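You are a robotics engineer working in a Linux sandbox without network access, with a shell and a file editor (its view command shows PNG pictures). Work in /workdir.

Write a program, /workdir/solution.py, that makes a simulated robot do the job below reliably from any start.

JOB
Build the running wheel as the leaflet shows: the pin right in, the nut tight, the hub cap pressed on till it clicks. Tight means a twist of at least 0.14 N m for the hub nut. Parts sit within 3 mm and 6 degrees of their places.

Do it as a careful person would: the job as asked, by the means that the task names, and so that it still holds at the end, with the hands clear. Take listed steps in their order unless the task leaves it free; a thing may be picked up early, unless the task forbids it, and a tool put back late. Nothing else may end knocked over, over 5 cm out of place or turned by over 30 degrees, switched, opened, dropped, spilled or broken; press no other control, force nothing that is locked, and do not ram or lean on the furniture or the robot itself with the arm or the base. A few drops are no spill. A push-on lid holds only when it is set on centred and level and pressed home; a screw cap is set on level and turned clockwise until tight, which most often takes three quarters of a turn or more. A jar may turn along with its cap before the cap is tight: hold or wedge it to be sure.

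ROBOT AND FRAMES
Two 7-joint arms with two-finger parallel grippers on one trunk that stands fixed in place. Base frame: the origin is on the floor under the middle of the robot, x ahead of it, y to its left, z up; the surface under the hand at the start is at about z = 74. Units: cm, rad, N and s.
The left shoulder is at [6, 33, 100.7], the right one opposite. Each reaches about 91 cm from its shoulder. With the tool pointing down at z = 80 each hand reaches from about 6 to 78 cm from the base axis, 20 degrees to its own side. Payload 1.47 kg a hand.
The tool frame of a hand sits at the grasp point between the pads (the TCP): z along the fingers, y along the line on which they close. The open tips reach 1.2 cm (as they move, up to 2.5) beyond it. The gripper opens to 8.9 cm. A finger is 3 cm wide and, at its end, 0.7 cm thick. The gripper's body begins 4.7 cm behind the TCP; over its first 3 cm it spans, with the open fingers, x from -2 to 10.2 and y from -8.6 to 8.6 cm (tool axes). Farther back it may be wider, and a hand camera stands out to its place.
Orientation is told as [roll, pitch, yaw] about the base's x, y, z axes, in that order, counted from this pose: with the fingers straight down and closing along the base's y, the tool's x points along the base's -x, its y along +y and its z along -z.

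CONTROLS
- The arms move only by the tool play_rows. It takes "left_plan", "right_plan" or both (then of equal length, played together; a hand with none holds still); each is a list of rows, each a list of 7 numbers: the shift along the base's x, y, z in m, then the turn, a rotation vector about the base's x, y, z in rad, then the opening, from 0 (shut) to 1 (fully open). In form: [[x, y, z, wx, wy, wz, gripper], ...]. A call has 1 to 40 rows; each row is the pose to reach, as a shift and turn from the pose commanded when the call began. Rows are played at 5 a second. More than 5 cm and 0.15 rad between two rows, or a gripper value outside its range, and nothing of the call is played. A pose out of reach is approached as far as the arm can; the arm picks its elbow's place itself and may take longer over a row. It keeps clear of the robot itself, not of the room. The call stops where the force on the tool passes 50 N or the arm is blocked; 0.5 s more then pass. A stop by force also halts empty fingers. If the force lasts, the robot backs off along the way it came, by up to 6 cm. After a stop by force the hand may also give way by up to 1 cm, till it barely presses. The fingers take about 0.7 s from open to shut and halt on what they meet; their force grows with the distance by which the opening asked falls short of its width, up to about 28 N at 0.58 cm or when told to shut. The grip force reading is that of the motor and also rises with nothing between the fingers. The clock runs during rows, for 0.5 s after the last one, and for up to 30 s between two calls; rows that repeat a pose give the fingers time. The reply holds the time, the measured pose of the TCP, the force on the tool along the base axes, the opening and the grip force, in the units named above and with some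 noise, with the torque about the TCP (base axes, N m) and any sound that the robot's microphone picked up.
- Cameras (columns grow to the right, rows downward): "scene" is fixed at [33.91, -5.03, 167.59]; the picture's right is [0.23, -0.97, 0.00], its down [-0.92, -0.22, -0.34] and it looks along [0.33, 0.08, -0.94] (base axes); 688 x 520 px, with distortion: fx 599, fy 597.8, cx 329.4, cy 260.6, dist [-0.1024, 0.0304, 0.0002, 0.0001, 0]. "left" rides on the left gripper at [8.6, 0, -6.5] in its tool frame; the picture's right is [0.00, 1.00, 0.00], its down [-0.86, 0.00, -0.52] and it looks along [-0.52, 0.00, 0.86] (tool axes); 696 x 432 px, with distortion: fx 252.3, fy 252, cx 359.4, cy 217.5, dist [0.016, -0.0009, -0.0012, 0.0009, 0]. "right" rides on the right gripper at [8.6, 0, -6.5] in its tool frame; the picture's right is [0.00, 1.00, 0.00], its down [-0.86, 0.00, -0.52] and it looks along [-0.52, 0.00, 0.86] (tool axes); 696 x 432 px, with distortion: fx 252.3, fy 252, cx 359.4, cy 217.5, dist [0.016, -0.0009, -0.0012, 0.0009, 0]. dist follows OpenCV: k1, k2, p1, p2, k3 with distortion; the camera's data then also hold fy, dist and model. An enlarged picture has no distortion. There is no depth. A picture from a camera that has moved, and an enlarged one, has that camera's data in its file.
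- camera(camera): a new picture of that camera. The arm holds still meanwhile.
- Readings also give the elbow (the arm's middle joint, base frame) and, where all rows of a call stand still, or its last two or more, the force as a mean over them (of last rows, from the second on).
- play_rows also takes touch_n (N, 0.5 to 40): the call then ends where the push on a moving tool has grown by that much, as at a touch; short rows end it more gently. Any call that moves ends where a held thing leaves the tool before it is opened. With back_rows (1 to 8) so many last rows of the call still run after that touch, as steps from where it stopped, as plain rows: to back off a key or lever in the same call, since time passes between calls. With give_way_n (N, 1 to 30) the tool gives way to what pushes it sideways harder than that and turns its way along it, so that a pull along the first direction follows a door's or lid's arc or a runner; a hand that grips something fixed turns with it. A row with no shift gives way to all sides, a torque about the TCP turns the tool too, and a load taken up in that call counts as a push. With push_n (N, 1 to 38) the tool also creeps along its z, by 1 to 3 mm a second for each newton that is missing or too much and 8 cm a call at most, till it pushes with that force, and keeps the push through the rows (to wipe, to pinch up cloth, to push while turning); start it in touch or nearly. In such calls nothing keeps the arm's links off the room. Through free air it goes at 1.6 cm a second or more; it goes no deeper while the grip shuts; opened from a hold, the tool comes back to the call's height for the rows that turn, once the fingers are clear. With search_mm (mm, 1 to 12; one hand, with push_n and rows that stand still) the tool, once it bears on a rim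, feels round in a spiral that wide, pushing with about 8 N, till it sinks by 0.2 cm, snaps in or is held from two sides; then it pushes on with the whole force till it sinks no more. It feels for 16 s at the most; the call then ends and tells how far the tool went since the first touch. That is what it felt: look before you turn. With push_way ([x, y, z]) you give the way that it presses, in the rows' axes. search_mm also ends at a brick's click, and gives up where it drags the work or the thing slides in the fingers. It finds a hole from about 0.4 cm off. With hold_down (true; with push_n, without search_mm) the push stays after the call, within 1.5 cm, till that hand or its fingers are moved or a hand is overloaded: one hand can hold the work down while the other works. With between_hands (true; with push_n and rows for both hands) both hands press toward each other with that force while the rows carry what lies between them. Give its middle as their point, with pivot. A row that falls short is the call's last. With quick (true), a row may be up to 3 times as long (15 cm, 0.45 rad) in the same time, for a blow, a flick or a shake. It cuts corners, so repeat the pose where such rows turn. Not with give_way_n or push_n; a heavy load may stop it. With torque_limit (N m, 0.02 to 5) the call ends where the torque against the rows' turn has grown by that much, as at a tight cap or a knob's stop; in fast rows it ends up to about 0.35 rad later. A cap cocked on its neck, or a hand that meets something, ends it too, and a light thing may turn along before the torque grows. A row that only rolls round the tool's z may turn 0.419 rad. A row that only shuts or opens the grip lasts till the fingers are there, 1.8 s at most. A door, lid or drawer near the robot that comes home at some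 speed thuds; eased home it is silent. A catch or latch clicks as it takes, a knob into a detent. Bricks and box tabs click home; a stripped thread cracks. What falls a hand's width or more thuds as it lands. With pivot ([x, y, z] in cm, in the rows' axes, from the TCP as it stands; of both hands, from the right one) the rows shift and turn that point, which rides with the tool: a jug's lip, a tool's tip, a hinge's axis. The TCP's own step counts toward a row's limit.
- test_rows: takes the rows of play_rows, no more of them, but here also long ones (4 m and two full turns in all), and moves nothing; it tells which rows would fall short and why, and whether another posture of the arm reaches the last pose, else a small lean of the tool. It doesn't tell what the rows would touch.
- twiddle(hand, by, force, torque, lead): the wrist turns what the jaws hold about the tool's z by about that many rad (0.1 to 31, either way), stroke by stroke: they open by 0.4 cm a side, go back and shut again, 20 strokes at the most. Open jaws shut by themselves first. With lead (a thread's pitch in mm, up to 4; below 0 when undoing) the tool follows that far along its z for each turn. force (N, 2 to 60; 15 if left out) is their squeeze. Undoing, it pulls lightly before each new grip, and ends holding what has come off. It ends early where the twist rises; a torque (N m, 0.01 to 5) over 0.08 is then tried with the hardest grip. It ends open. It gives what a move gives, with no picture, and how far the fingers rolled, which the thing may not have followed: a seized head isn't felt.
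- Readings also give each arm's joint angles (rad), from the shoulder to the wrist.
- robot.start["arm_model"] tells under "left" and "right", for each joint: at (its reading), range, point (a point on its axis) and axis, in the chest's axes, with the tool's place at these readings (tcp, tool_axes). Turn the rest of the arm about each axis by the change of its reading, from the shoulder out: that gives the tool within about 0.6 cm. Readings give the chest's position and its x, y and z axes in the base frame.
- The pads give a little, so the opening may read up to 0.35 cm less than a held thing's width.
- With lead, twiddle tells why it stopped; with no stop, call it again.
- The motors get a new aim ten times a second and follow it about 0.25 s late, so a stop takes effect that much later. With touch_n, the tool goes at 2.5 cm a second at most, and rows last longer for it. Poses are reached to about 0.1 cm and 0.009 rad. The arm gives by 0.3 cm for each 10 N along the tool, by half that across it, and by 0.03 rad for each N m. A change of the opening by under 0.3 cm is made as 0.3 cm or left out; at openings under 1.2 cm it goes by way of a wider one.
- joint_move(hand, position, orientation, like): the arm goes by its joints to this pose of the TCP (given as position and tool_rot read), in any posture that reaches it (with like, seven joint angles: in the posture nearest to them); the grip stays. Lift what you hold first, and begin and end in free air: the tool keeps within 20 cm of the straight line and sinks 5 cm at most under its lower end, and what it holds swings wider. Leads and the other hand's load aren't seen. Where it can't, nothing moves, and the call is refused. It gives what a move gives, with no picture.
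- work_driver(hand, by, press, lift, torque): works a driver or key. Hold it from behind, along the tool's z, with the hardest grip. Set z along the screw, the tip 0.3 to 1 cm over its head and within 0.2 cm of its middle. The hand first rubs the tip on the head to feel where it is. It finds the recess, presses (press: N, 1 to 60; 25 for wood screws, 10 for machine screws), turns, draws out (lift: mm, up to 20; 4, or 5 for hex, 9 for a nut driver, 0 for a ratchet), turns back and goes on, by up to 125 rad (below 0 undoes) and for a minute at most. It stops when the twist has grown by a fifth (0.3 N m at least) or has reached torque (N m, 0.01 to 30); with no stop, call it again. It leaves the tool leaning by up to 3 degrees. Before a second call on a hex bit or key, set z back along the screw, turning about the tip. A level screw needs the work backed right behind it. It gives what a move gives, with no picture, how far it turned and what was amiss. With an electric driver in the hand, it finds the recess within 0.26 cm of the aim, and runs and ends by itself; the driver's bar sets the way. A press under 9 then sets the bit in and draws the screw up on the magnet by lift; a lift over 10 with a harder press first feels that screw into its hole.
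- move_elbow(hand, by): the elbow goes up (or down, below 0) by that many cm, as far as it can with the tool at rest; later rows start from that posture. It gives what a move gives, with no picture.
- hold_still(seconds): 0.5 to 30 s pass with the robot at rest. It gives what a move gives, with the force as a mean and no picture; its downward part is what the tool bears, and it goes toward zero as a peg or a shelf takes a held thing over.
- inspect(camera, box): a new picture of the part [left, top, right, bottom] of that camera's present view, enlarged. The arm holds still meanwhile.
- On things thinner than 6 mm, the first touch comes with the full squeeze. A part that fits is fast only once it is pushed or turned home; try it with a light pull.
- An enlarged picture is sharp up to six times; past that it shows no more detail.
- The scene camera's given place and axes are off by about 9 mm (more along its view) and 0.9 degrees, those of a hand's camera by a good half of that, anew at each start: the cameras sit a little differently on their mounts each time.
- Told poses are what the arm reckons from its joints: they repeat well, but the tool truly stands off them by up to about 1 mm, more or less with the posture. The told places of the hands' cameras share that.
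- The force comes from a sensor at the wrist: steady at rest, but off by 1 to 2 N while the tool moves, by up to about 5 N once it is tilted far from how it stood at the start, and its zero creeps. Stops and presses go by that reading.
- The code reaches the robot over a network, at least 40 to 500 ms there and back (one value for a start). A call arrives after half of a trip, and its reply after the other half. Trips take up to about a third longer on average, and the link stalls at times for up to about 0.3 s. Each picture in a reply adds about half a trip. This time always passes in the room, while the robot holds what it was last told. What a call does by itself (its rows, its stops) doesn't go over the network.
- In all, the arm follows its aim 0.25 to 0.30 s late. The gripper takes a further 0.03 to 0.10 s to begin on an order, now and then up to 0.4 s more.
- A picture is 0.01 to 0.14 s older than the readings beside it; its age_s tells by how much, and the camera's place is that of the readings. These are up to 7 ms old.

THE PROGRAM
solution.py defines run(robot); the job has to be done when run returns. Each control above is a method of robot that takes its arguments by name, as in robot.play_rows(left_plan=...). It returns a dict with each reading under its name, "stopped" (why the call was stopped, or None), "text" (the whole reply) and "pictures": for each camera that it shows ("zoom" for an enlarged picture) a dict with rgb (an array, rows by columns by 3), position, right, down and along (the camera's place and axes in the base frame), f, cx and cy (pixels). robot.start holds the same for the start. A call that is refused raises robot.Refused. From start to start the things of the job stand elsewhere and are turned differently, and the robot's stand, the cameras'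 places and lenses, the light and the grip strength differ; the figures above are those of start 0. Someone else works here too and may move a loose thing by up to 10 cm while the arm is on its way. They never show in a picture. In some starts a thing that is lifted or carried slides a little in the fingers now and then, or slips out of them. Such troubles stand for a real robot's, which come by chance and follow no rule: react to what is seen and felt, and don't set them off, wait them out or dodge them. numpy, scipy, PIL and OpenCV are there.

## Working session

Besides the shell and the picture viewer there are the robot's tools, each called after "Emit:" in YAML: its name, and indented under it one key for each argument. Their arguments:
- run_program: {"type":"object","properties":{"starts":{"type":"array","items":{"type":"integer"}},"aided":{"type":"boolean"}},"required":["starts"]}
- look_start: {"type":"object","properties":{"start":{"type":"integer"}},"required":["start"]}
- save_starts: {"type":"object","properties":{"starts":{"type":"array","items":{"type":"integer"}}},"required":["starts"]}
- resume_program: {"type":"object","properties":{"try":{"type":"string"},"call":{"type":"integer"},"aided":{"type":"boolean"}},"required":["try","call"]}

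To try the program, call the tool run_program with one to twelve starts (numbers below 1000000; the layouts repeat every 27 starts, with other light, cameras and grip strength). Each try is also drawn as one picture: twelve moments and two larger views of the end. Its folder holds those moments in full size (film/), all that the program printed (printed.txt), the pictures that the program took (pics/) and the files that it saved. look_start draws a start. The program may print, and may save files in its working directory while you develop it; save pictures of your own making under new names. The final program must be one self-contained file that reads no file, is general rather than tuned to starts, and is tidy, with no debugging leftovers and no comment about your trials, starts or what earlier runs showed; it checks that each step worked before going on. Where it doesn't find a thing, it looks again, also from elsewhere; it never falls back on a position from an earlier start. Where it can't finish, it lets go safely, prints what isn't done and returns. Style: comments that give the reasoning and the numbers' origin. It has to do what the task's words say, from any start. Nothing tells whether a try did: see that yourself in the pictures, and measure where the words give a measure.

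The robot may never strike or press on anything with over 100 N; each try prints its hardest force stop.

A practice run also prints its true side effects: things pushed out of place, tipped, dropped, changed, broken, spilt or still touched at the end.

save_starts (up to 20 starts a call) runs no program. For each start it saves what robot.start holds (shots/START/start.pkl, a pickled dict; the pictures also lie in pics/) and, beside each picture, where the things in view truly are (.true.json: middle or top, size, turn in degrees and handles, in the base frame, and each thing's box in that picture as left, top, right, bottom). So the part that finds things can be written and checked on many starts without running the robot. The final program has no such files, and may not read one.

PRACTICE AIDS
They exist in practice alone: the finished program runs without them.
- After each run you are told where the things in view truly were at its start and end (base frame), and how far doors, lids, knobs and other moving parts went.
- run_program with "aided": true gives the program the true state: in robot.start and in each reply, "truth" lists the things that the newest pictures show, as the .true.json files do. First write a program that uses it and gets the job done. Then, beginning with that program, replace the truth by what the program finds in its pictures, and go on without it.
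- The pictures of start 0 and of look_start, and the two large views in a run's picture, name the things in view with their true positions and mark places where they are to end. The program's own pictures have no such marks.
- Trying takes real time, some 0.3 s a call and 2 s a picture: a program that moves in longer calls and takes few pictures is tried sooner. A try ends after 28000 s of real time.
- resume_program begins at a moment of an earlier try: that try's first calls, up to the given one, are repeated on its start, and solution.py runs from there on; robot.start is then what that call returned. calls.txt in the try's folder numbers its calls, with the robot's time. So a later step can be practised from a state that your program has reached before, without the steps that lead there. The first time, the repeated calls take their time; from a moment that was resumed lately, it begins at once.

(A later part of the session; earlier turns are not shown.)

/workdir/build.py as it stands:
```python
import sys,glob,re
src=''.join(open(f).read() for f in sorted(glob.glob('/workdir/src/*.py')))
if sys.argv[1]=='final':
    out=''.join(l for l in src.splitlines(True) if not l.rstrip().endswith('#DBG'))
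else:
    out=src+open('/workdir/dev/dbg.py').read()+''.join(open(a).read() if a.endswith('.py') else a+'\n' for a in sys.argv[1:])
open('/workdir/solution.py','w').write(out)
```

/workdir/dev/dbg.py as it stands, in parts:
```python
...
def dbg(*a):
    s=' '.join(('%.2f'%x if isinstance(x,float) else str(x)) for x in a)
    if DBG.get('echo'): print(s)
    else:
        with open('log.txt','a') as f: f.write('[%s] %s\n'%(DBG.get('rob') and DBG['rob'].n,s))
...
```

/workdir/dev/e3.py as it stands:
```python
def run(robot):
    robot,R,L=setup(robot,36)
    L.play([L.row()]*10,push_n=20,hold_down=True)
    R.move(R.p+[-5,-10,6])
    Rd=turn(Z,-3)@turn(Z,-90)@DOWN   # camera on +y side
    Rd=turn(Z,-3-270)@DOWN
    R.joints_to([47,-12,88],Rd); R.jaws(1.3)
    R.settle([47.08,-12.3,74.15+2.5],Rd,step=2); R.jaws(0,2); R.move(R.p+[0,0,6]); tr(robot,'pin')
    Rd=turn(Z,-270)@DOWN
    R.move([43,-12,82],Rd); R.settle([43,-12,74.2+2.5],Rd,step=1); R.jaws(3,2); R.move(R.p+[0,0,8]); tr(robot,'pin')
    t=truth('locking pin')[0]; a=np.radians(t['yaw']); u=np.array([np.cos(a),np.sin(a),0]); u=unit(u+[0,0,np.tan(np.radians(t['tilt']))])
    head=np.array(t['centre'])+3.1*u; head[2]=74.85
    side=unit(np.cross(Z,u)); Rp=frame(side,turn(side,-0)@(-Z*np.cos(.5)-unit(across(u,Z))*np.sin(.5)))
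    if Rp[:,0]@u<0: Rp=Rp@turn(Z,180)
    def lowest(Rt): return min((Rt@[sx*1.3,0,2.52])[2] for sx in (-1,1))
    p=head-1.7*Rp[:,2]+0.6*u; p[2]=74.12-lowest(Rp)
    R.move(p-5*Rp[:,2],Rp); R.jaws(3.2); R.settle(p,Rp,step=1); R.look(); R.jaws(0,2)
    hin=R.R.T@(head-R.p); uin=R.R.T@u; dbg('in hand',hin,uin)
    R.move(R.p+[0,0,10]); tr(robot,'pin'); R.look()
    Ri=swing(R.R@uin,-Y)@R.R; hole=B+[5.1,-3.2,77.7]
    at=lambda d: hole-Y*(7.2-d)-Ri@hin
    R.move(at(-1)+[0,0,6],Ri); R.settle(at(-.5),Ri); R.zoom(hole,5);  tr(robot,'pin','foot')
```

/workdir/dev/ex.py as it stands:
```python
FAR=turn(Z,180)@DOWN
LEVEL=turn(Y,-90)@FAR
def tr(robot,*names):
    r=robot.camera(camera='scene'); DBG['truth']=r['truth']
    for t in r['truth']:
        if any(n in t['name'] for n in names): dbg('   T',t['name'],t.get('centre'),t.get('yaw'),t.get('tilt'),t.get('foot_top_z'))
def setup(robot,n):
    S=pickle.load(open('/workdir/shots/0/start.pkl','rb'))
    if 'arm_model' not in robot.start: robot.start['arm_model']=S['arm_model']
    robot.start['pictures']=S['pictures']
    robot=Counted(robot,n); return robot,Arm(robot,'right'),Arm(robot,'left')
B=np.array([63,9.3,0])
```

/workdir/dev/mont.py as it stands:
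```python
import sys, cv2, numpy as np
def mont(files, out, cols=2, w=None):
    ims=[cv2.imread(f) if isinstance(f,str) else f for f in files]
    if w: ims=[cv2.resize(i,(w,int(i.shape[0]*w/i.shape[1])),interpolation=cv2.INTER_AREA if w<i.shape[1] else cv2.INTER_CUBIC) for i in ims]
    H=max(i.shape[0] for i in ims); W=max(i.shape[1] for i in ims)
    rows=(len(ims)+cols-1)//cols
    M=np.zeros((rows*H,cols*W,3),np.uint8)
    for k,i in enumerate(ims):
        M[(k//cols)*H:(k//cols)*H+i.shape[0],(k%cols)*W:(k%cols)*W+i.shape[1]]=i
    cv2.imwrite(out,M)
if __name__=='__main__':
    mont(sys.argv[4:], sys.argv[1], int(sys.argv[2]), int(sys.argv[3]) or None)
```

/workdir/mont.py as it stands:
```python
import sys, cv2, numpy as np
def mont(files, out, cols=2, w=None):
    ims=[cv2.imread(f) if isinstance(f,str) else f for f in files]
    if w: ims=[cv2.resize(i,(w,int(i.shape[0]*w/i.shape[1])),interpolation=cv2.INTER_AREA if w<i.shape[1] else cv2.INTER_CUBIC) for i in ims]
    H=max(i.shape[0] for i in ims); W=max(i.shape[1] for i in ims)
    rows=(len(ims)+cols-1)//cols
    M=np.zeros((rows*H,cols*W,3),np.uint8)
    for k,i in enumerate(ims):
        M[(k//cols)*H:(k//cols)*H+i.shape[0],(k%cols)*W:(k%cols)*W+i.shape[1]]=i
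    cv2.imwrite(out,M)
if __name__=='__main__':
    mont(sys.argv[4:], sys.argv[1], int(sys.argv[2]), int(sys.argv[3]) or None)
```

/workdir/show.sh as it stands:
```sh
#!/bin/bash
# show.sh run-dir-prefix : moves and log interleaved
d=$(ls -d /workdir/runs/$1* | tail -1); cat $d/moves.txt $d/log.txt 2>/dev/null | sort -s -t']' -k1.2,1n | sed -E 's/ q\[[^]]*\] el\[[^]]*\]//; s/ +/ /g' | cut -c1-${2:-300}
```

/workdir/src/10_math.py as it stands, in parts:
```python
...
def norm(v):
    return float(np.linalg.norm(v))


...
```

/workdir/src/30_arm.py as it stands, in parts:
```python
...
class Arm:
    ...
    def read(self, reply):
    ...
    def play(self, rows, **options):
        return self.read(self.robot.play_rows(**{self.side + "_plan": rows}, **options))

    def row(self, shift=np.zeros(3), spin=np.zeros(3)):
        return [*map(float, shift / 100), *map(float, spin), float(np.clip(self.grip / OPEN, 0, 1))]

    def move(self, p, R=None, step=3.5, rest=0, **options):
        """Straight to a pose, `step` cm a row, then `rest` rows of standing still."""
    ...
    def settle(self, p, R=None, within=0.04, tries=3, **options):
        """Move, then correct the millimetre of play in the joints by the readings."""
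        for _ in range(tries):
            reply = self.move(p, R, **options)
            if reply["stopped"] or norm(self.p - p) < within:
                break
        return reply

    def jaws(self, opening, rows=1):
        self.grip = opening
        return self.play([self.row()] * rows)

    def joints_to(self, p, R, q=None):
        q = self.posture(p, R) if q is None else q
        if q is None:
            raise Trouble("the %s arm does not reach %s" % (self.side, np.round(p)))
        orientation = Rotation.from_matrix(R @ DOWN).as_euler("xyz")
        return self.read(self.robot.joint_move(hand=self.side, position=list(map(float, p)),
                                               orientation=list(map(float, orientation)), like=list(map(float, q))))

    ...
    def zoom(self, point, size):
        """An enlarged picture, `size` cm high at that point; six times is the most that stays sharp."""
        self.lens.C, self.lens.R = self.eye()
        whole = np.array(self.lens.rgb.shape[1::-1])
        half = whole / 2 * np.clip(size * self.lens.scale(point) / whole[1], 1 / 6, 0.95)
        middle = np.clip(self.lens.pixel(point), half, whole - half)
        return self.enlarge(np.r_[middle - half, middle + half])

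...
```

View /workdir/v/a.png

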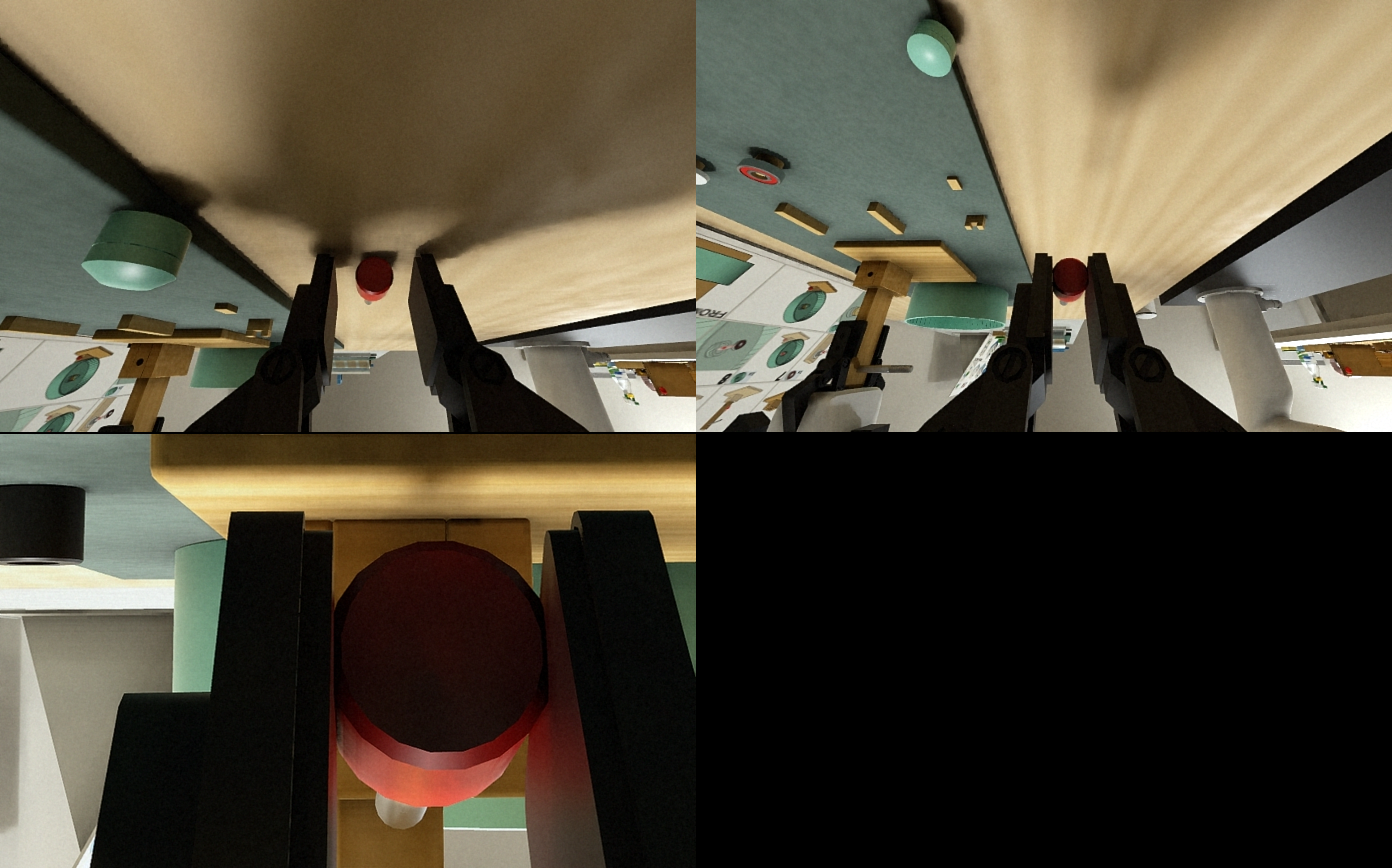

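```bash
cd /workdir && python3 - <<'E'
s=open('dev/e3.py').read()
s=s.replace("    L.play([L.row()]*10","    L.grip=0\n    L.play([L.row()]*10").replace("np.tan(np.radians(t['tilt']))","0.07").replace("(.5)","(.44)")
s+='''    for d in (.3,1,2,3,4,5,5.6,6.0,6.3,6.6):
        R.move(at(d),Ri,step=.25,rest=2); L.read(robot.hold_still(seconds=.5))
    tr(robot,'pin','foot','upright'); R.jaws(3.5,2); R.move(R.p-8*R.R[:,2]); R.zoom(hole,8); tr(robot,'pin','foot','upright')
'''
open('dev/e3.py','w').write(s)
E
python3 build.py dev/ex.py dev/e3.py
```

```text
(no output)
```

Emit:
resume_program:
  try: "011_start0"
  call: 36
  aided: true

```text
start 0: the program ran to its end; ended at 133 s after 56 calls; force stops 0; side effects: runner upright is still touched; picture: runs/013_start0/film.png
truly, at the start (base frame, cm): wheel upright middle [63.7, -4.2, 79.8], turned -90.0 degrees; locking pin middle [47.1, -11.9, 74.6], turned -93.0 degrees; nylon washer middle [70.5, -12.2, 75.9], turned -90.0 degrees; nylon washer middle [70.5, -18.7, 75.9], turned -90.0 degrees; axle spacer middle [73.9, 11.4, 75.5], turned -72.0 degrees; ball bearing middle [64.5, -12.2, 76.0], turned -90.0 degrees; ball bearing middle [64.5, -18.7, 76.0], turned -90.0 degrees; wheel drum middle [64.1, 28.3, 78.0], turned -91.0 degrees; hub nut middle [57.0, -24.4, 75.6], turned -70.0 degrees; hub cap middle [48.8, -19.9, 75.7], turned 75.0 degrees; blue t-shirt middle [73.3, -38.7, 77.5], its own corners (two of the hem, then the upper outer ends) [[65.5, -39.4, 74.5], [72.7, -38.4, 74.5], [78.3, -48.8, 74.5], [67.9, -31.1, 74.5]], the middle of its top edge [81.8, -41.1, 74.9], 20% lying open; laundry basket middle [73.0, -40.0, 78.0], turned -90.0 degrees; wheel foot middle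 [64.0, 9.3, 77.1], turned -90.0 degrees; running wheel work board middle [63.0, 9.3, 75.1], turned -90.0 degrees
truly, at the end (base frame, cm): wheel upright middle [65.4, 10.3, 83.3], turned -90.0 degrees; locking pin middle [68.3, 4.1, 77.2], turned -94.0 degrees; nylon washer middle [70.5, -12.1, 75.9], turned -90.0 degrees; nylon washer middle [70.5, -18.6, 75.9], turned -90.0 degrees; axle spacer middle [73.9, 11.5, 75.5], turned -72.0 degrees; ball bearing middle [64.5, -12.1, 76.0], turned -90.0 degrees; ball bearing middle [64.5, -18.6, 76.0], turned -90.0 degrees; wheel drum middle [64.1, 28.4, 78.0], turned -91.0 degrees; hub nut middle [57.0, -24.4, 75.6], turned -70.0 degrees; hub cap middle [48.8, -19.9, 75.7], turned 75.0 degrees; wheel foot middle [64.5, 10.4, 77.1], turned -90.0 degrees; running wheel work board middle [63.0, 9.3, 75.1], turned -90.0 degrees; leaflet middle [92.7, 13.1, 87.3], turned -89.0 degrees; blue t-shirt middle [73.3, -38.7, 77.5], its own corners (two of the hem, then the upper outer ends) [[65.5, -39.4, 74.5], [72.7, -38.4, 74.5], [78.3, -48.8, 74.5], [67.9, -31.1, 74.5]], the middle of its top edge [81.8, -41.1, 74.9], 20% lying open; laundry basket middle [73.0, -40.0, 78.0], turned -90.0 degrees
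```

```bash
cd /workdir && ./show.sh 013 | awk 'NR==3 || NR>25'; rm -f v/a.png; python3 mont.py v/a.png 2 696 $(ls runs/013*/pics/*_zoom.png | tail -2)
```

```text
[37] 55.7 l p[68.38 9.23 90.8 ] z[ 0.02 0. -1. ] y[ 0. -1. 0.] op 3.60 F[-3.95 2.29 16.85] T[-0.04 0.19 0.01] 
[60] T locking pin [43.6, -11.7, 84.6] -87.00 61 [83.2, 86.0]
[62] 91.4 r p[68.11 -3.51 85.86] z[ 0.01 0.49 -0.87] y[-1. 0. -0.01] op 1.60 F[-0.2 -0.2 0.3] T[-0.02 -0.01 -0.01] 
[63] 93.3 r p[68.01 -3.05 79.57] z[-0. 0.5 -0.87] y[-1. 0.01 0.01] op 1.60 F[ 0.3 -0.4 0. ] T[0.01 0.05 0.03] 
[64] 94.2 r p[68.11 -3.11 79.73] z[ 0.01 0.49 -0.87] y[-1. 0.01 -0.01] op 1.60 F[-0.2 -0.3 0.2] T[-0.01 -0.02 -0.01] 
[65] 95.1 r p[68.09 -2.95 79.78] z[ 0. 0.5 -0.87] y[-1. -0. -0.] op 1.60 F[-0.1 -0.4 0.1] T[ 0. -0.01 -0.01] 
[67] T locking pin [68.1, 1.6, 77.8] -90.00 61 [76.7, 78.9]
[67] T wheel foot [64.3, 9.2, 77.1] -90.00 0 [74.9, 79.3]
[68] 97.8 r p[68.21 -2.65 79.74] z[ 0.01 0.49 -0.87] y[-1. 0.01 -0.01] op 1.60 F[-1.78 -5.58 0.78] T[-0.06 0. 0.12] 
[69] 99.0 l p[68.53 9.15 90.78] z[ 0.02 0. -1. ] y[ 0. -1. 0.] op 3.60 F[-0.9 1.07 18.97] T[-0.04 0.01 -0.02] 
[70] 101.2 r p[68.38 -2.51 79.4 ] z[ 0.01 0.48 -0.88] y[-1. 0.02 0. ] op 1.60 F[ -2.05 -16.5 0.75] T[-0.29 0.03 0.15] 
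[71] 102.4 l p[68.55 9.28 90.79] z[ 0.02 0. -1. ] y[ 0. -1. 0.] op 3.60 F[-1.12 2.57 19.13] T[-0.08 0.03 0. ] 
[72] 105.4 r p[68.45 -1.53 79.71] z[ 0.01 0.48 -0.88] y[-1. 0.01 -0. ] op 1.60 F[ -2.03 -25.94 0.9 ] T[-0.53 0.06 0.17] 
[73] 106.6 l p[68.66 9.69 90.77] z[ 0.02 0.02 -1. ] y[ 0. -1. -0.02] op 3.60 F[-0.98 7.02 19.69] T[ 0.29 0.06 -0.11] 
[74] 109.5 r p[68.37 0.22 79.92] z[ 0.02 0.49 -0.87] y[-1. 0.02 -0.01] op 1.55 F[ -0.28 -29.44 2.13] T[-0.58 -0.02 -0.01] 
[75] 110.8 l p[68.75 10.26 90.77] z[ 0.02 0.02 -1. ] y[ 0.01 -1. -0.02] op 3.60 F[-1.73 12.88 20.3 ] T[ 0.37 0.15 -0.17] 
[76] 113.2 r p[67.76 3.28 80.01] z[ 0.01 0.52 -0.85] y[-1. -0. -0.01] op 0.68 F[ 3.07 -9.94 1.57] T[-0.19 -0.09 -0.17] 
[77] 114.4 l p[68.76 10.29 90.77] z[ 0.02 0.02 -1. ] y[ 0.01 -1. -0.02] op 3.60 F[-1.65 13.31 20.47] T[ 0.44 0.18 -0.15] 
[78] 116.3 r p[67.9 3.28 79.96] z[ 0. 0.5 -0.87] y[-1. 0. -0.] op 0.65 F[ 3.55 -2.91 3.21] T[ 0.02 -0.13 -0.14] 
[79] 117.6 l p[68.74 10.21 90.77] z[ 0.02 0.02 -1. ] y[ 0.01 -1. -0.02] op 3.60 F[-1.4 12.16 20.28] T[ 0.41 0.16 -0.17] 
[80] 119.1 r p[68.07 3.21 79.8 ] z[ 0. 0.5 -0.86] y[-1. -0. -0.] op 0.65 F[ 3.78 -1.68 3.82] T[ 0.02 -0.13 -0.12] 
[81] 120.4 l p[68.74 10.14 90.78] z[ 0.02 0.02 -1. ] y[ 0.01 -1. -0.02] op 3.60 F[-1.34 11.41 20.15] T[ 0.46 0.12 -0.18] 
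[82] 121.9 r p[68.19 3.18 79.67] z[ 0.01 0.49 -0.87] y[-1. 0.01 -0.01] op 0.60 F[ 3.45 -4.7 3.62] T[-0.03 -0.11 -0.09] 
[83] 123.1 l p[68.73 10.09 90.75] z[ 0.02 0.02 -1. ] y[ 0.01 -1. -0.02] op 3.60 F[-1.32 10.77 20.04] T[ 0.46 0.11 -0.2 ] 
[84] 124.9 r p[68.22 3.19 79.63] z[ 0. 0.48 -0.88] y[-1. 0.01 0. ] op 0.60 F[ 0.76 -11.91 5.41] T[-0.34 -0.05 -0.07] 
[85] 126.1 l p[68.72 10.08 90.75] z[ 0.02 0.02 -1. ] y[ 0.01 -1. -0.02] op 3.60 F[-1.22 10.72 19.84] T[ 0.44 0.13 -0.16] 
[86] 128.1 r p[68.26 3.37 79.59] z[ 0.01 0.48 -0.87] y[-1. 0.02 0. ] op 0.60 F[ 0.48 -18.71 4.39] T[-0.5 -0.04 -0.12] 
[87] 129.3 l p[68.73 10.14 90.75] z[ 0.02 0.02 -1. ] y[ 0.01 -1. -0.02] op 3.60 F[-1.53 11.44 20.03] T[ 0.36 0.12 -0.13] 
[88] T wheel upright [65.4, 10.3, 83.3] -90.00 89 [75.9, 90.7]
[88] T locking pin [68.3, 4.2, 77.2] -93.00 68 [75.6, 78.9]
[88] T wheel foot [64.5, 10.5, 77.1] -90.00 0 [74.9, 79.3]
[89] 131.2 r p[67.56 4.82 79.42] z[-0. 0.51 -0.86] y[-1. 0. 0.] op 3.52 F[-0.4 -6.53 1.73] T[-0.06 0.01 -0.03] 
[90] 132.7 r p[67.49 1.08 86.34] z[-0.01 0.51 -0.86] y[-1. -0. 0.] op 3.48 F[-0.1 -0.1 0.6] T[-0.05 0. 0. ] 
[92] T wheel upright [65.4, 10.3, 83.3] -90.00 89 [75.9, 90.7]
[92] T locking pin [68.3, 4.1, 77.2] -94.00 68 [75.5, 78.9]
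[92] T wheel foot [64.5, 10.4, 77.1] -90.00 0 [74.9, 79.3]
```

View /workdir/v/a.png

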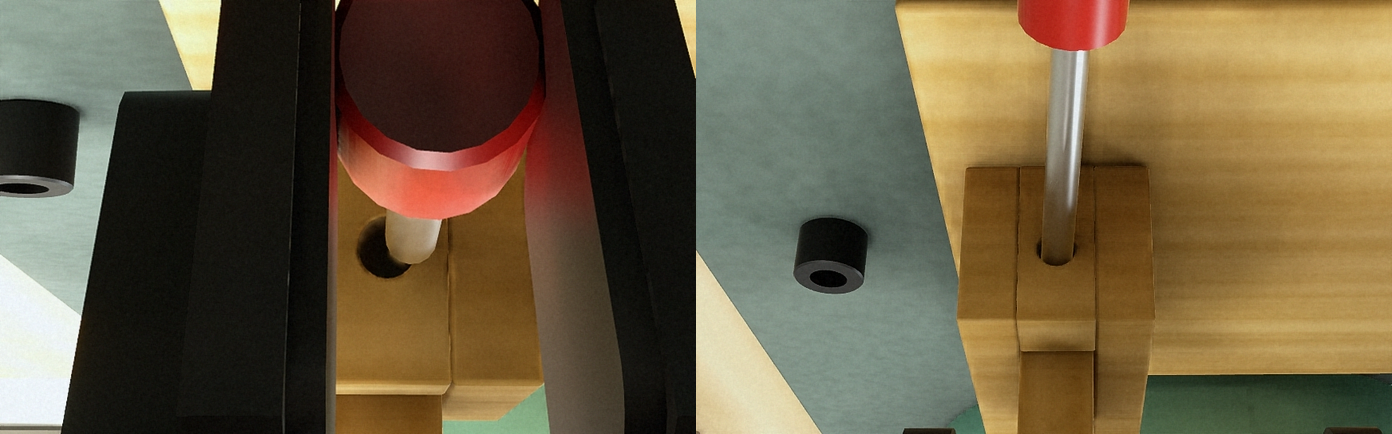

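```bash
cd /workdir && cat > dev/e3.py <<'E'
def run(robot):
    robot,R,L=setup(robot,67); R.grip=L.grip=0
    p0=R.p+[.22,0,-.08]; Ri=R.R
    R.move(p0+[0,-.6,0],Ri,step=.3); R.move(p0,Ri,step=.3); R.zoom(B+[5.1,-3.2,77.7],4)
    for d in (.3,1,1.5,2,3,4,5,5.6,6.0,6.3,6.6):
        R.move(p0+Y*(d+.5),Ri,step=.25,rest=2)
        if norm(R.force)>22: break
    tr(robot,'pin','foot','upright'); R.jaws(3.5,2); R.move(R.p-8*R.R[:,2]); R.zoom(B+[5.1,-3.2,77.7],8); tr(robot,'pin','foot','upright')
E
python3 build.py dev/ex.py dev/e3.py
```

```text
(no output)
```

Emit:
resume_program:
  try: "013_start0"
  call: 67
  aided: true

```text
start 0: the program ran to its end; ended at 123 s after 19 calls; force stops 0; side effects: runner upright is still touched; picture: runs/014_start0/film.png
truly, at the start (base frame, cm): wheel upright middle [63.7, -4.2, 79.8], turned -90.0 degrees; locking pin middle [47.1, -11.9, 74.6], turned -93.0 degrees; nylon washer middle [70.5, -12.2, 75.9], turned -90.0 degrees; nylon washer middle [70.5, -18.7, 75.9], turned -90.0 degrees; axle spacer middle [73.9, 11.4, 75.5], turned -72.0 degrees; ball bearing middle [64.5, -12.2, 76.0], turned -90.0 degrees; ball bearing middle [64.5, -18.7, 76.0], turned -90.0 degrees; wheel drum middle [64.1, 28.3, 78.0], turned -91.0 degrees; hub nut middle [57.0, -24.4, 75.6], turned -70.0 degrees; hub cap middle [48.8, -19.9, 75.7], turned 75.0 degrees; blue t-shirt middle [73.3, -38.7, 77.5], its own corners (two of the hem, then the upper outer ends) [[65.5, -39.4, 74.5], [72.7, -38.4, 74.5], [78.3, -48.8, 74.5], [67.9, -31.1, 74.5]], the middle of its top edge [81.8, -41.1, 74.9], 20% lying open; laundry basket middle [73.0, -40.0, 78.0], turned -90.0 degrees; wheel foot middle [64.0, 9.3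, 77.1], turned -90.0 degrees; running wheel work board middle [63.0, 9.3, 75.1], turned -90.0 degrees
truly, at the end (base frame, cm): wheel upright middle [65.3, 9.2, 83.2], turned -90.0 degrees; locking pin middle [68.5, 8.1, 77.7], turned -89.0 degrees; nylon washer middle [70.5, -12.2, 75.9], turned -90.0 degrees; nylon washer middle [70.5, -18.7, 75.9], turned -90.0 degrees; axle spacer middle [73.9, 11.4, 75.5], turned -72.0 degrees; ball bearing middle [64.5, -12.2, 76.0], turned -90.0 degrees; ball bearing middle [64.5, -18.7, 76.0], turned -90.0 degrees; wheel drum middle [64.1, 28.3, 78.0], turned -91.0 degrees; hub nut middle [57.1, -24.4, 75.6], turned -70.0 degrees; hub cap middle [48.8, -19.9, 75.7], turned 75.0 degrees; wheel foot middle [64.4, 9.3, 77.1], turned -90.0 degrees; running wheel work board middle [63.0, 9.3, 75.1], turned -90.0 degrees; leaflet middle [92.7, 13.1, 87.3], turned -89.0 degrees; blue t-shirt middle [73.3, -38.7, 77.5], its own corners (two of the hem, then the upper outer ends) [[65.5, -39.4, 74.5], [72.7, -38.4, 74.5], [78.3, -48.8, 74.5], [67.9, -31.1, 74.5]], the middle of its top edge [81.8, -41.1, 74.9], 20% lying open; laundry basket middle [73.0, -40.0, 78.0], turned -90.0 degrees
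```

```bash
cd /workdir && ./show.sh 014; rm -f v/a.png; python3 mont.py v/a.png 2 696 $(ls runs/014*/pics/*_zoom.png | tail -2)
```

```text
[67] 95.7 r p[68.11 -2.95 79.75] z[ 0. 0.5 -0.87] y[-1. -0. -0.] op 1.60 F[ 0.1 -0.1 0.1] T[-0.04 0.02 0.01] taken
[67] 95.7 l p[68.52 9.13 90.79] z[ 0.02 0. -1. ] y[ 0. -1. 0.] op 3.60 F[-1. 0.9 19.1] T[-0.02 0.04 -0.04] taken
[68] 97.2 r p[68.35 -3.59 79.67] z[ 0. 0.5 -0.87] y[-1. -0. -0.] op 1.60 F[ 0. -0.1 0.1] T[-0.02 0.02 0.01] 
[69] 98.6 r p[68.33 -2.9 79.59] z[ 0. 0.5 -0.87] y[-1. -0. -0.] op 1.60 F[-0.3 -0.1 0. ] T[-0.02 -0.02 -0.01] 
[71] 100.8 r p[68.31 -2.18 79.7 ] z[ 0. 0.5 -0.87] y[-1. -0. -0.] op 1.60 F[ 0.26 -0.34 0.08] T[-0.01 0.04 0.02] 
[72] 102.6 r p[68.35 -1.43 79.67] z[ 0. 0.5 -0.87] y[-1. -0. -0.] op 1.60 F[-0.36 -0.24 0.37] T[ 0. -0.05 -0.03] 
[73] 104.1 r p[68.34 -0.91 79.71] z[ 0. 0.5 -0.87] y[-1. -0. -0.] op 1.60 F[-0.11 -0.38 0.01] T[0.02 0.02 0.01] 
[74] 105.7 r p[68.31 -0.46 79.72] z[ 0. 0.5 -0.87] y[-1. -0. -0.] op 1.60 F[ 0.03 -0.3 0.03] T[0.01 0.01 0. ] 
[75] 107.8 r p[68.34 0.56 79.61] z[ 0. 0.5 -0.87] y[-1. -0. -0.] op 1.60 F[ 0.03 -0.29 -0.18] T[-0.01 0.01 0.03] 
[76] 109.7 r p[68.36 1.52 79.66] z[ 0.01 0.5 -0.87] y[-1. 0. -0.01] op 1.60 F[ 0. -0.28 0.15] T[ 0.01 -0.02 -0.02] 
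[77] 111.9 r p[68.29 2.57 79.66] z[ 0.01 0.5 -0.87] y[-1. 0. -0.01] op 1.60 F[ 0.45 -0.63 -0.09] T[-0.02 -0.04 -0.06] 
[78] 113.6 r p[68.32 3.08 79.71] z[ 0. 0.5 -0.87] y[-1. -0. -0.] op 1.60 F[-0.11 -0.23 0.02] T[-0.01 0. 0.01] 
[79] 115.1 r p[68.37 3.41 79.71] z[ 0.01 0.5 -0.87] y[-1. 0. -0.01] op 1.60 F[-1. -3.11 1.48] T[-0.03 0.06 0.03] 
[80] 116.7 r p[68.4 3.45 79.71] z[ 0. 0.5 -0.87] y[-1. -0. -0.] op 1.60 F[-4.47 -8.93 3.12] T[-0.05 0.09 0.13] 
[81] 118.4 r p[68.43 3.53 79.73] z[ 0. 0.49 -0.87] y[-1. 0. -0.] op 1.60 F[ -7.17 -16.99 6.35] T[-0.1 0.17 0.23] 
[82] T wheel upright [65.3, 9.2, 83.2] -90.00 89 [75.9, 90.6]
[82] T locking pin [68.5, 8.1, 77.8] -90.00 62 [76.7, 78.8]
[82] T wheel foot [64.4, 9.3, 77.1] -90.00 0 [74.9, 79.3]
[83] 120.7 r p[68.47 3.59 79.69] z[-0. 0.49 -0.87] y[-1. -0. 0.] op 3.48 F[-0.55 -0.77 0.26] T[-0.02 0.01 0.03] 
[84] 122.2 r p[68.28 0.81 86.57] z[ 0. 0.5 -0.86] y[-1. 0. -0.] op 3.48 F[-0.1 -0.2 0.4] T[-0.01 0.01 0. ] 
[86] T wheel upright [65.3, 9.2, 83.2] -90.00 89 [75.9, 90.6]
[86] T locking pin [68.5, 8.1, 77.7] -89.00 63 [76.7, 78.8]
[86] T wheel foot [64.4, 9.3, 77.1] -90.00 0 [74.9, 79.3]
```

View /workdir/v/a.png

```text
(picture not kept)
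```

```bash
cd /workdir
cat >> dev/ex.py <<'E'
def ring(robot,R,name,c,z0,z1,d,tipx,seat,axle,grab=0.0):
    """c: xy centre, z0..z1 bottom/top, d diameter; seat: x of the part's front face when home"""
    p=np.array([c[0],c[1],z0+grab+2.5])
    R.joints_to(p+[0,0,10],FAR); R.jaws(d+1.2); R.settle(p,FAR,step=2); R.jaws(0,2)
    front=R.R.T@(np.array([c[0],c[1],z0])-R.p); front[1]=0
    R.move(R.p+[0,0,2],step=.5); R.move(R.p+[0,0,10])
    at=lambda x: np.array([x,axle[0],axle[1]])-LEVEL@front
    R.joints_to(at(tipx-8),LEVEL); R.move(at(tipx-1.5),LEVEL); R.move(at(tipx-.4),LEVEL,step=.3); R.zoom(np.array([tipx,*axle]),5)
    return at
E
cat > dev/e3.py <<'E'
def run(robot):
    robot,R,L=setup(robot,86); L.grip=0
    R.move(R.p+[-3,-5,6]); axle=(9.22,88.42); tipx=61.4; face=67.8
    for name,c,z0,z1,d,seat in (('washer',(70.5,-12.2),75.7,76.1,2.6,face),('ball',(64.5,-12.2),75.7,76.4,2.2,face-.4)):
        at=ring(robot,R,name,c,z0,z1,d,tipx,seat,axle)
        for x in (tipx+.5,tipx+2,seat-1,seat+.3):
            R.move(at(x),LEVEL,step=.25,rest=2)
            if norm(R.force)>12: break
        R.jaws(d+1,2); R.move(R.p-10*X); R.zoom(np.array([face,*axle]),8); tr(robot,name,'upright')
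E
python3 build.py dev/ex.py dev/e3.py
```

```text
(no output)
```

Emit:
resume_program:
  try: "014_start0"
  call: 86
  aided: true

```text
start 0: the program ran to its end; ended at 178 s after 34 calls; force stops 0; side effects: runner upright is still touched; picture: runs/015_start0/film.png
truly, at the start (base frame, cm): wheel upright middle [63.7, -4.2, 79.8], turned -90.0 degrees; locking pin middle [47.1, -11.9, 74.6], turned -93.0 degrees; nylon washer middle [70.5, -12.2, 75.9], turned -90.0 degrees; nylon washer middle [70.5, -18.7, 75.9], turned -90.0 degrees; axle spacer middle [73.9, 11.4, 75.5], turned -72.0 degrees; ball bearing middle [64.5, -12.2, 76.0], turned -90.0 degrees; ball bearing middle [64.5, -18.7, 76.0], turned -90.0 degrees; wheel drum middle [64.1, 28.3, 78.0], turned -91.0 degrees; hub nut middle [57.0, -24.4, 75.6], turned -70.0 degrees; hub cap middle [48.8, -19.9, 75.7], turned 75.0 degrees; blue t-shirt middle [73.3, -38.7, 77.5], its own corners (two of the hem, then the upper outer ends) [[65.5, -39.4, 74.5], [72.7, -38.4, 74.5], [78.3, -48.8, 74.5], [67.9, -31.1, 74.5]], the middle of its top edge [81.8, -41.1, 74.9], 20% lying open; laundry basket middle [73.0, -40.0, 78.0], turned -90.0 degrees; wheel foot middle [64.0, 9.3, 77.1], turned -90.0 degrees; running wheel work board middle [63.0, 9.3, 75.1], turned -90.0 degrees
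truly, at the end (base frame, cm): wheel upright middle [65.5, 9.3, 83.2], turned -90.0 degrees; locking pin middle [68.7, 8.1, 77.7], turned -91.0 degrees; nylon washer middle [53.3, 9.2, 75.1], turned -69.0 degrees; nylon washer middle [70.6, -18.7, 75.9], turned -90.0 degrees; axle spacer middle [74.0, 11.4, 75.5], turned -72.0 degrees; ball bearing middle [61.6, 9.3, 88.4], turned -89.0 degrees; ball bearing middle [64.6, -18.7, 76.0], turned -90.0 degrees; wheel drum middle [64.2, 28.3, 78.0], turned -91.0 degrees; hub nut middle [57.1, -24.4, 75.6], turned -70.0 degrees; hub cap middle [48.9, -19.9, 75.7], turned 75.0 degrees; wheel foot middle [64.7, 9.3, 77.1], turned -91.0 degrees; running wheel work board middle [63.1, 9.3, 75.1], turned -90.0 degrees; leaflet middle [92.7, 13.1, 87.3], turned -89.0 degrees
```

```bash
cd /workdir && ./show.sh 015; rm -f v/a.png; python3 mont.py v/a.png 2 696 $(ls runs/015*/pics/*_zoom.png | tail -4)
```

```text
[86] 122.8 r p[68.27 0.83 86.54] z[ 0. 0.5 -0.86] y[-1. -0. -0.] op 3.48 F[-0.1 -0.1 0.4] T[-0.03 0. 0. ] taken
[86] 122.8 l p[68.62 9.23 90.78] z[ 0.02 0. -1. ] y[ 0. -1. 0.] op 3.60 F[-1.1 1.9 20.2] T[-0.03 0.02 0.01] taken
[87] 124.5 r p[65.25 -4.13 92.53] z[ 0. 0.5 -0.86] y[-1. -0. -0.] op 3.48 F[ 0. -0.2 0.7] T[-0.03 0.01 0.01] 
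[88] 126.8 r p[ 70.5 -12.24 88.18] z[-0. 0. -1.] y[ 0. -1. -0.] op 3.48 F[-0.2 0.3 0.3] T[-0.06 -0.03 0. ] 
[89] 128.2 r p[ 70.51 -12.22 88.19] z[ 0. 0. -1.] y[ 0. -1. 0.] op 3.75 F[-0.11 0.03 0.27] T[0.01 0. 0. ] 
[90] 130.0 r p[ 70.5 -12.21 78.2 ] z[ 0. 0. -1.] y[ 0. -1. 0.] op 3.75 F[ 0.2 -0.1 0.8] T[0.02 0.03 0. ] 
[91] 131.5 r p[ 70.54 -12.19 78.23] z[ 0. 0. -1.] y[ 0. -1. 0.] op 2.60 F[0.05 0.08 0.55] T[0. 0. 0.] 
[92] 133.0 r p[ 70.5 -12.2 80.2] z[ 0. 0. -1.] y[ 0. -1. 0.] op 2.60 F[0.2 0. 0. ] T[-0.01 0.03 -0.01] 
[93] 134.5 r p[ 70.51 -12.17 90.21] z[ 0. 0. -1.] y[ 0. -1. 0.] op 2.60 F[-0.3 0.4 0.6] T[-0.06 -0.05 0. ] 
[94] 138.9 r p[50.94 9.26 88.57] z[ 1. -0. 0.] y[-0. -1. 0.] op 0.00 F[-0.4 0.1 0.6] T[-0.04 0.05 -0.05] heard: thud | stopped (right hand): the held thing left the tool; the commanded pose is now the measured one
[95] 140.1 r p[57.32 9.22 88.39] z[ 1. -0.01 0. ] y[-0.01 -1. 0. ] op 0.00 F[-0.7 0.7 0.3] T[-0.05 0.02 -0.12] 
[96] 141.8 r p[58.5 9.12 88.47] z[1. 0. 0.] y[ 0. -1. 0.] op 0.00 F[-0.5 0.2 0.5] T[-0.05 0.04 -0.06] 
[98] 144.0 r p[59.07 9.3 88.43] z[ 1. 0. -0.] y[ 0. -1. 0.] op 0.00 F[-7.85 -2.79 2.37] T[-0.04 0. -0.11] 
[99] 146.8 r p[59.84 9.69 88.85] z[ 1. -0. 0.01] y[-0. -1. -0.] op 0.00 F[-27.64 -7. 11.67] T[-0.03 -0.19 -0.23] 
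[100] 148.8 r p[60.98 9.19 88.38] z[ 1. -0. -0.] y[-0. -1. 0.] op 3.92 F[-10.49 -2.42 3.57] T[-0.04 0.05 -0.07] 
[101] 150.3 r p[51.18 9.13 88.48] z[ 1. -0. -0.] y[-0. -1. -0.] op 3.60 F[-0.6 0.3 0.6] T[-0.04 0.07 -0.07] 
[103] T wheel upright [65.5, 9.3, 83.2] -90.00 89 [75.9, 90.6]
[103] T nylon washer [53.3, 9.2, 75.1] -69.00 0 [74.9, 75.3]
[103] T nylon washer [70.6, -18.7, 75.9] -90.00 0 [75.7, 76.1]
[104] 154.8 r p[ 64.52 -12.23 88.17] z[-0.01 -0. -1. ] y[-0. -1. 0.] op 3.60 F[-0.2 0.3 0.4] T[-0.05 -0.02 0. ] 
[105] 155.8 r p[ 64.51 -12.22 88.19] z[ 0. 0. -1.] y[-0. -1. 0.] op 3.33 F[-0.07 0.39 0.37] T[-0.06 -0.01 0. ] 
[106] 157.5 r p[ 64.51 -12.19 78.24] z[ 0. 0. -1.] y[-0. -1. 0.] op 3.33 F[0. 0.4 0.8] T[-0.05 0.01 -0.01] 
[107] 158.5 r p[ 64.49 -12.2 78.2 ] z[ 0. 0. -1.] y[-0. -1. 0.] op 3.33 F[0. 0.4 0.5] T[-0.06 0.01 -0.01] 
[108] 159.8 r p[ 64.46 -12.21 78.14] z[ 0. 0. -1.] y[ 0. -1. 0.] op 2.20 F[0.02 0.32 0.84] T[-0.07 0.05 -0.01] 
[109] 161.4 r p[ 64.42 -12.2 80.11] z[ 0. 0. -1.] y[ 0. -1. 0.] op 2.20 F[0. 0.2 0.1] T[-0.02 0.01 -0.01] 
[110] 162.7 r p[ 64.41 -12.24 90.04] z[ 0. -0. -1.] y[ 0. -1. 0.] op 2.20 F[ 0.3 0.4 -0.3] T[-0.04 0.06 0. ] 
[111] 166.9 r p[50.93 9.2 88.39] z[ 1. 0. -0.] y[ 0. -1. 0.] op 2.20 F[-0.5 0. 0.3] T[-0.04 0.03 -0.02] 
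[112] 168.1 r p[57.5 9.17 88.33] z[ 1. -0. -0.] y[-0. -1. 0.] op 2.20 F[-0.8 0.6 0.5] T[-0.05 0.08 -0.11] 
[113] 169.6 r p[58.58 9.22 88.46] z[ 1. -0. 0.] y[-0. -1. -0.] op 2.20 F[-0.9 -0.1 0.5] T[-0.05 0.07 -0.02] 
[115] 171.9 r p[59.31 9.26 88.33] z[ 1. -0. 0.] y[-0. -1. -0.] op 2.20 F[-3.17 -0.42 1.6 ] T[-0.05 0.05 -0.11] 
[116] 174.4 r p[60.21 9.46 88.39] z[1. 0.01 0. ] y[ 0.01 -1. 0. ] op 2.20 F[-16.84 -4.99 5.96] T[-0.03 -0.06 -0.16] 
[117] 175.8 r p[61.06 9.23 88.38] z[1. 0. 0.] y[ 0. -1. -0.] op 3.15 F[-3.1 -0.52 1.49] T[-0.04 0.07 -0.06] 
[118] 177.2 r p[51.06 9.18 88.39] z[1. 0.01 0. ] y[ 0.01 -1. 0. ] op 3.15 F[-0.5 0.5 0.6] T[-0.04 0.05 -0.09] 
[120] T wheel upright [65.5, 9.3, 83.2] -90.00 90 [75.9, 90.5]
[120] T ball bearing [61.6, 9.3, 88.4] -89.00 91 [87.3, 89.6]
[120] T ball bearing [64.6, -18.7, 76.0] -90.00 0 [75.7, 76.4]
```

View /workdir/v/a.png

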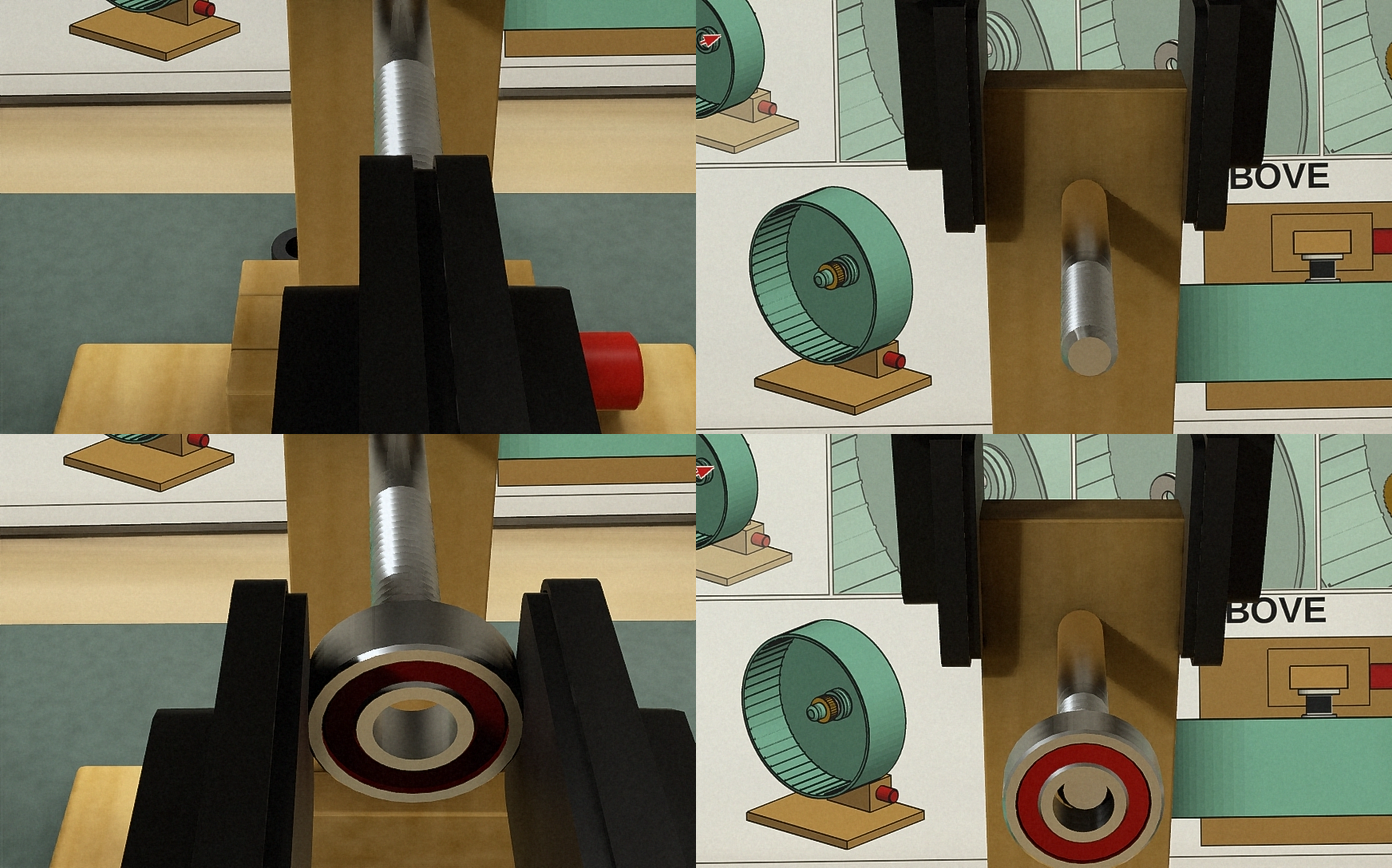

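```bash
cd /workdir && cat > dev/e3.py <<'E'
def run(robot):
    robot,R,L=setup(robot,114); L.grip=R.grip=0
    p0=R.p.copy()
    for dy,dz in ((0,.1),(0,.2),(.1,0),(.1,.1),(.1,-.1),(0,-.1),(0,-.2),(-.1,0)):
        dbg('offset',dy,dz); o=np.array([0,dy,dz])
        R.move(p0+o-.6*X,LEVEL,step=.5); R.move(p0+o,LEVEL,step=.3)
        R.move(p0+o+2*X,LEVEL,step=.15,touch_n=5)
        R.move(p0+o,LEVEL,step=.4)
    R.play([R.row()]*20,push_n=8,search_mm=3); R.zoom(R.p+3*X,5)
E
python3 build.py dev/ex.py dev/e3.py; grep cal runs/009_start0/log.txt
```

```text
[4] right cal [-0.49 -0.59  0.76] [ 0.04 -0.12  0.17] 0.99
[6] left cal [-0.04 -0.01  0.44] [0.11 0.01 0.05] 0.99
```

Emit:
resume_program:
  try: "015_start0"
  call: 114
  aided: true

```text
start 0: the program ran to its end; ended at 235 s after 34 calls; force stops 0; side effects: runner upright is still touched; runner washer0 is still touched; runner bearing0 is still touched; picture: runs/016_start0/film.png
truly, at the start (base frame, cm): wheel upright middle [63.7, -4.2, 79.8], turned -90.0 degrees; locking pin middle [47.1, -11.9, 74.6], turned -93.0 degrees; nylon washer middle [70.5, -12.2, 75.9], turned -90.0 degrees; nylon washer middle [70.5, -18.7, 75.9], turned -90.0 degrees; axle spacer middle [73.9, 11.4, 75.5], turned -72.0 degrees; ball bearing middle [64.5, -12.2, 76.0], turned -90.0 degrees; ball bearing middle [64.5, -18.7, 76.0], turned -90.0 degrees; wheel drum middle [64.1, 28.3, 78.0], turned -91.0 degrees; hub nut middle [57.0, -24.4, 75.6], turned -70.0 degrees; hub cap middle [48.8, -19.9, 75.7], turned 75.0 degrees; blue t-shirt middle [73.3, -38.7, 77.5], its own corners (two of the hem, then the upper outer ends) [[65.5, -39.4, 74.5], [72.7, -38.4, 74.5], [78.3, -48.8, 74.5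], [67.9, -31.1, 74.5]], the middle of its top edge [81.8, -41.1, 74.9], 20% lying open; laundry basket middle [73.0, -40.0, 78.0], turned -90.0 degrees; wheel foot middle [64.0, 9.3, 77.1], turned -90.0 degrees; running wheel work board middle [63.0, 9.3, 75.1], turned -90.0 degrees
truly, at the end (base frame, cm): wheel upright middle [65.6, 9.2, 83.2], turned -90.0 degrees; locking pin middle [68.7, 8.0, 77.7], turned -90.0 degrees; nylon washer middle [62.5, 9.2, 88.5], turned -90.0 degrees; nylon washer middle [70.6, -18.7, 75.9], turned -90.0 degrees; axle spacer middle [74.0, 11.4, 75.5], turned -72.0 degrees; ball bearing middle [61.8, 9.2, 88.5], turned -90.0 degrees; ball bearing middle [64.6, -18.7, 76.0], turned -90.0 degrees; wheel drum middle [64.2, 28.3, 78.0], turned -91.0 degrees; hub nut middle [57.1, -24.4, 75.6], turned -70.0 degrees; hub cap middle [48.9, -19.9, 75.7], turned 75.0 degrees; wheel foot middle [64.7, 9.2, 77.1], turned -90.0 degrees; running wheel work board middle [63.1, 9.3, 75.1], turned -90.0 degrees; leaflet middle [92.7, 13.1, 87.3], turned -89.0 degrees
```

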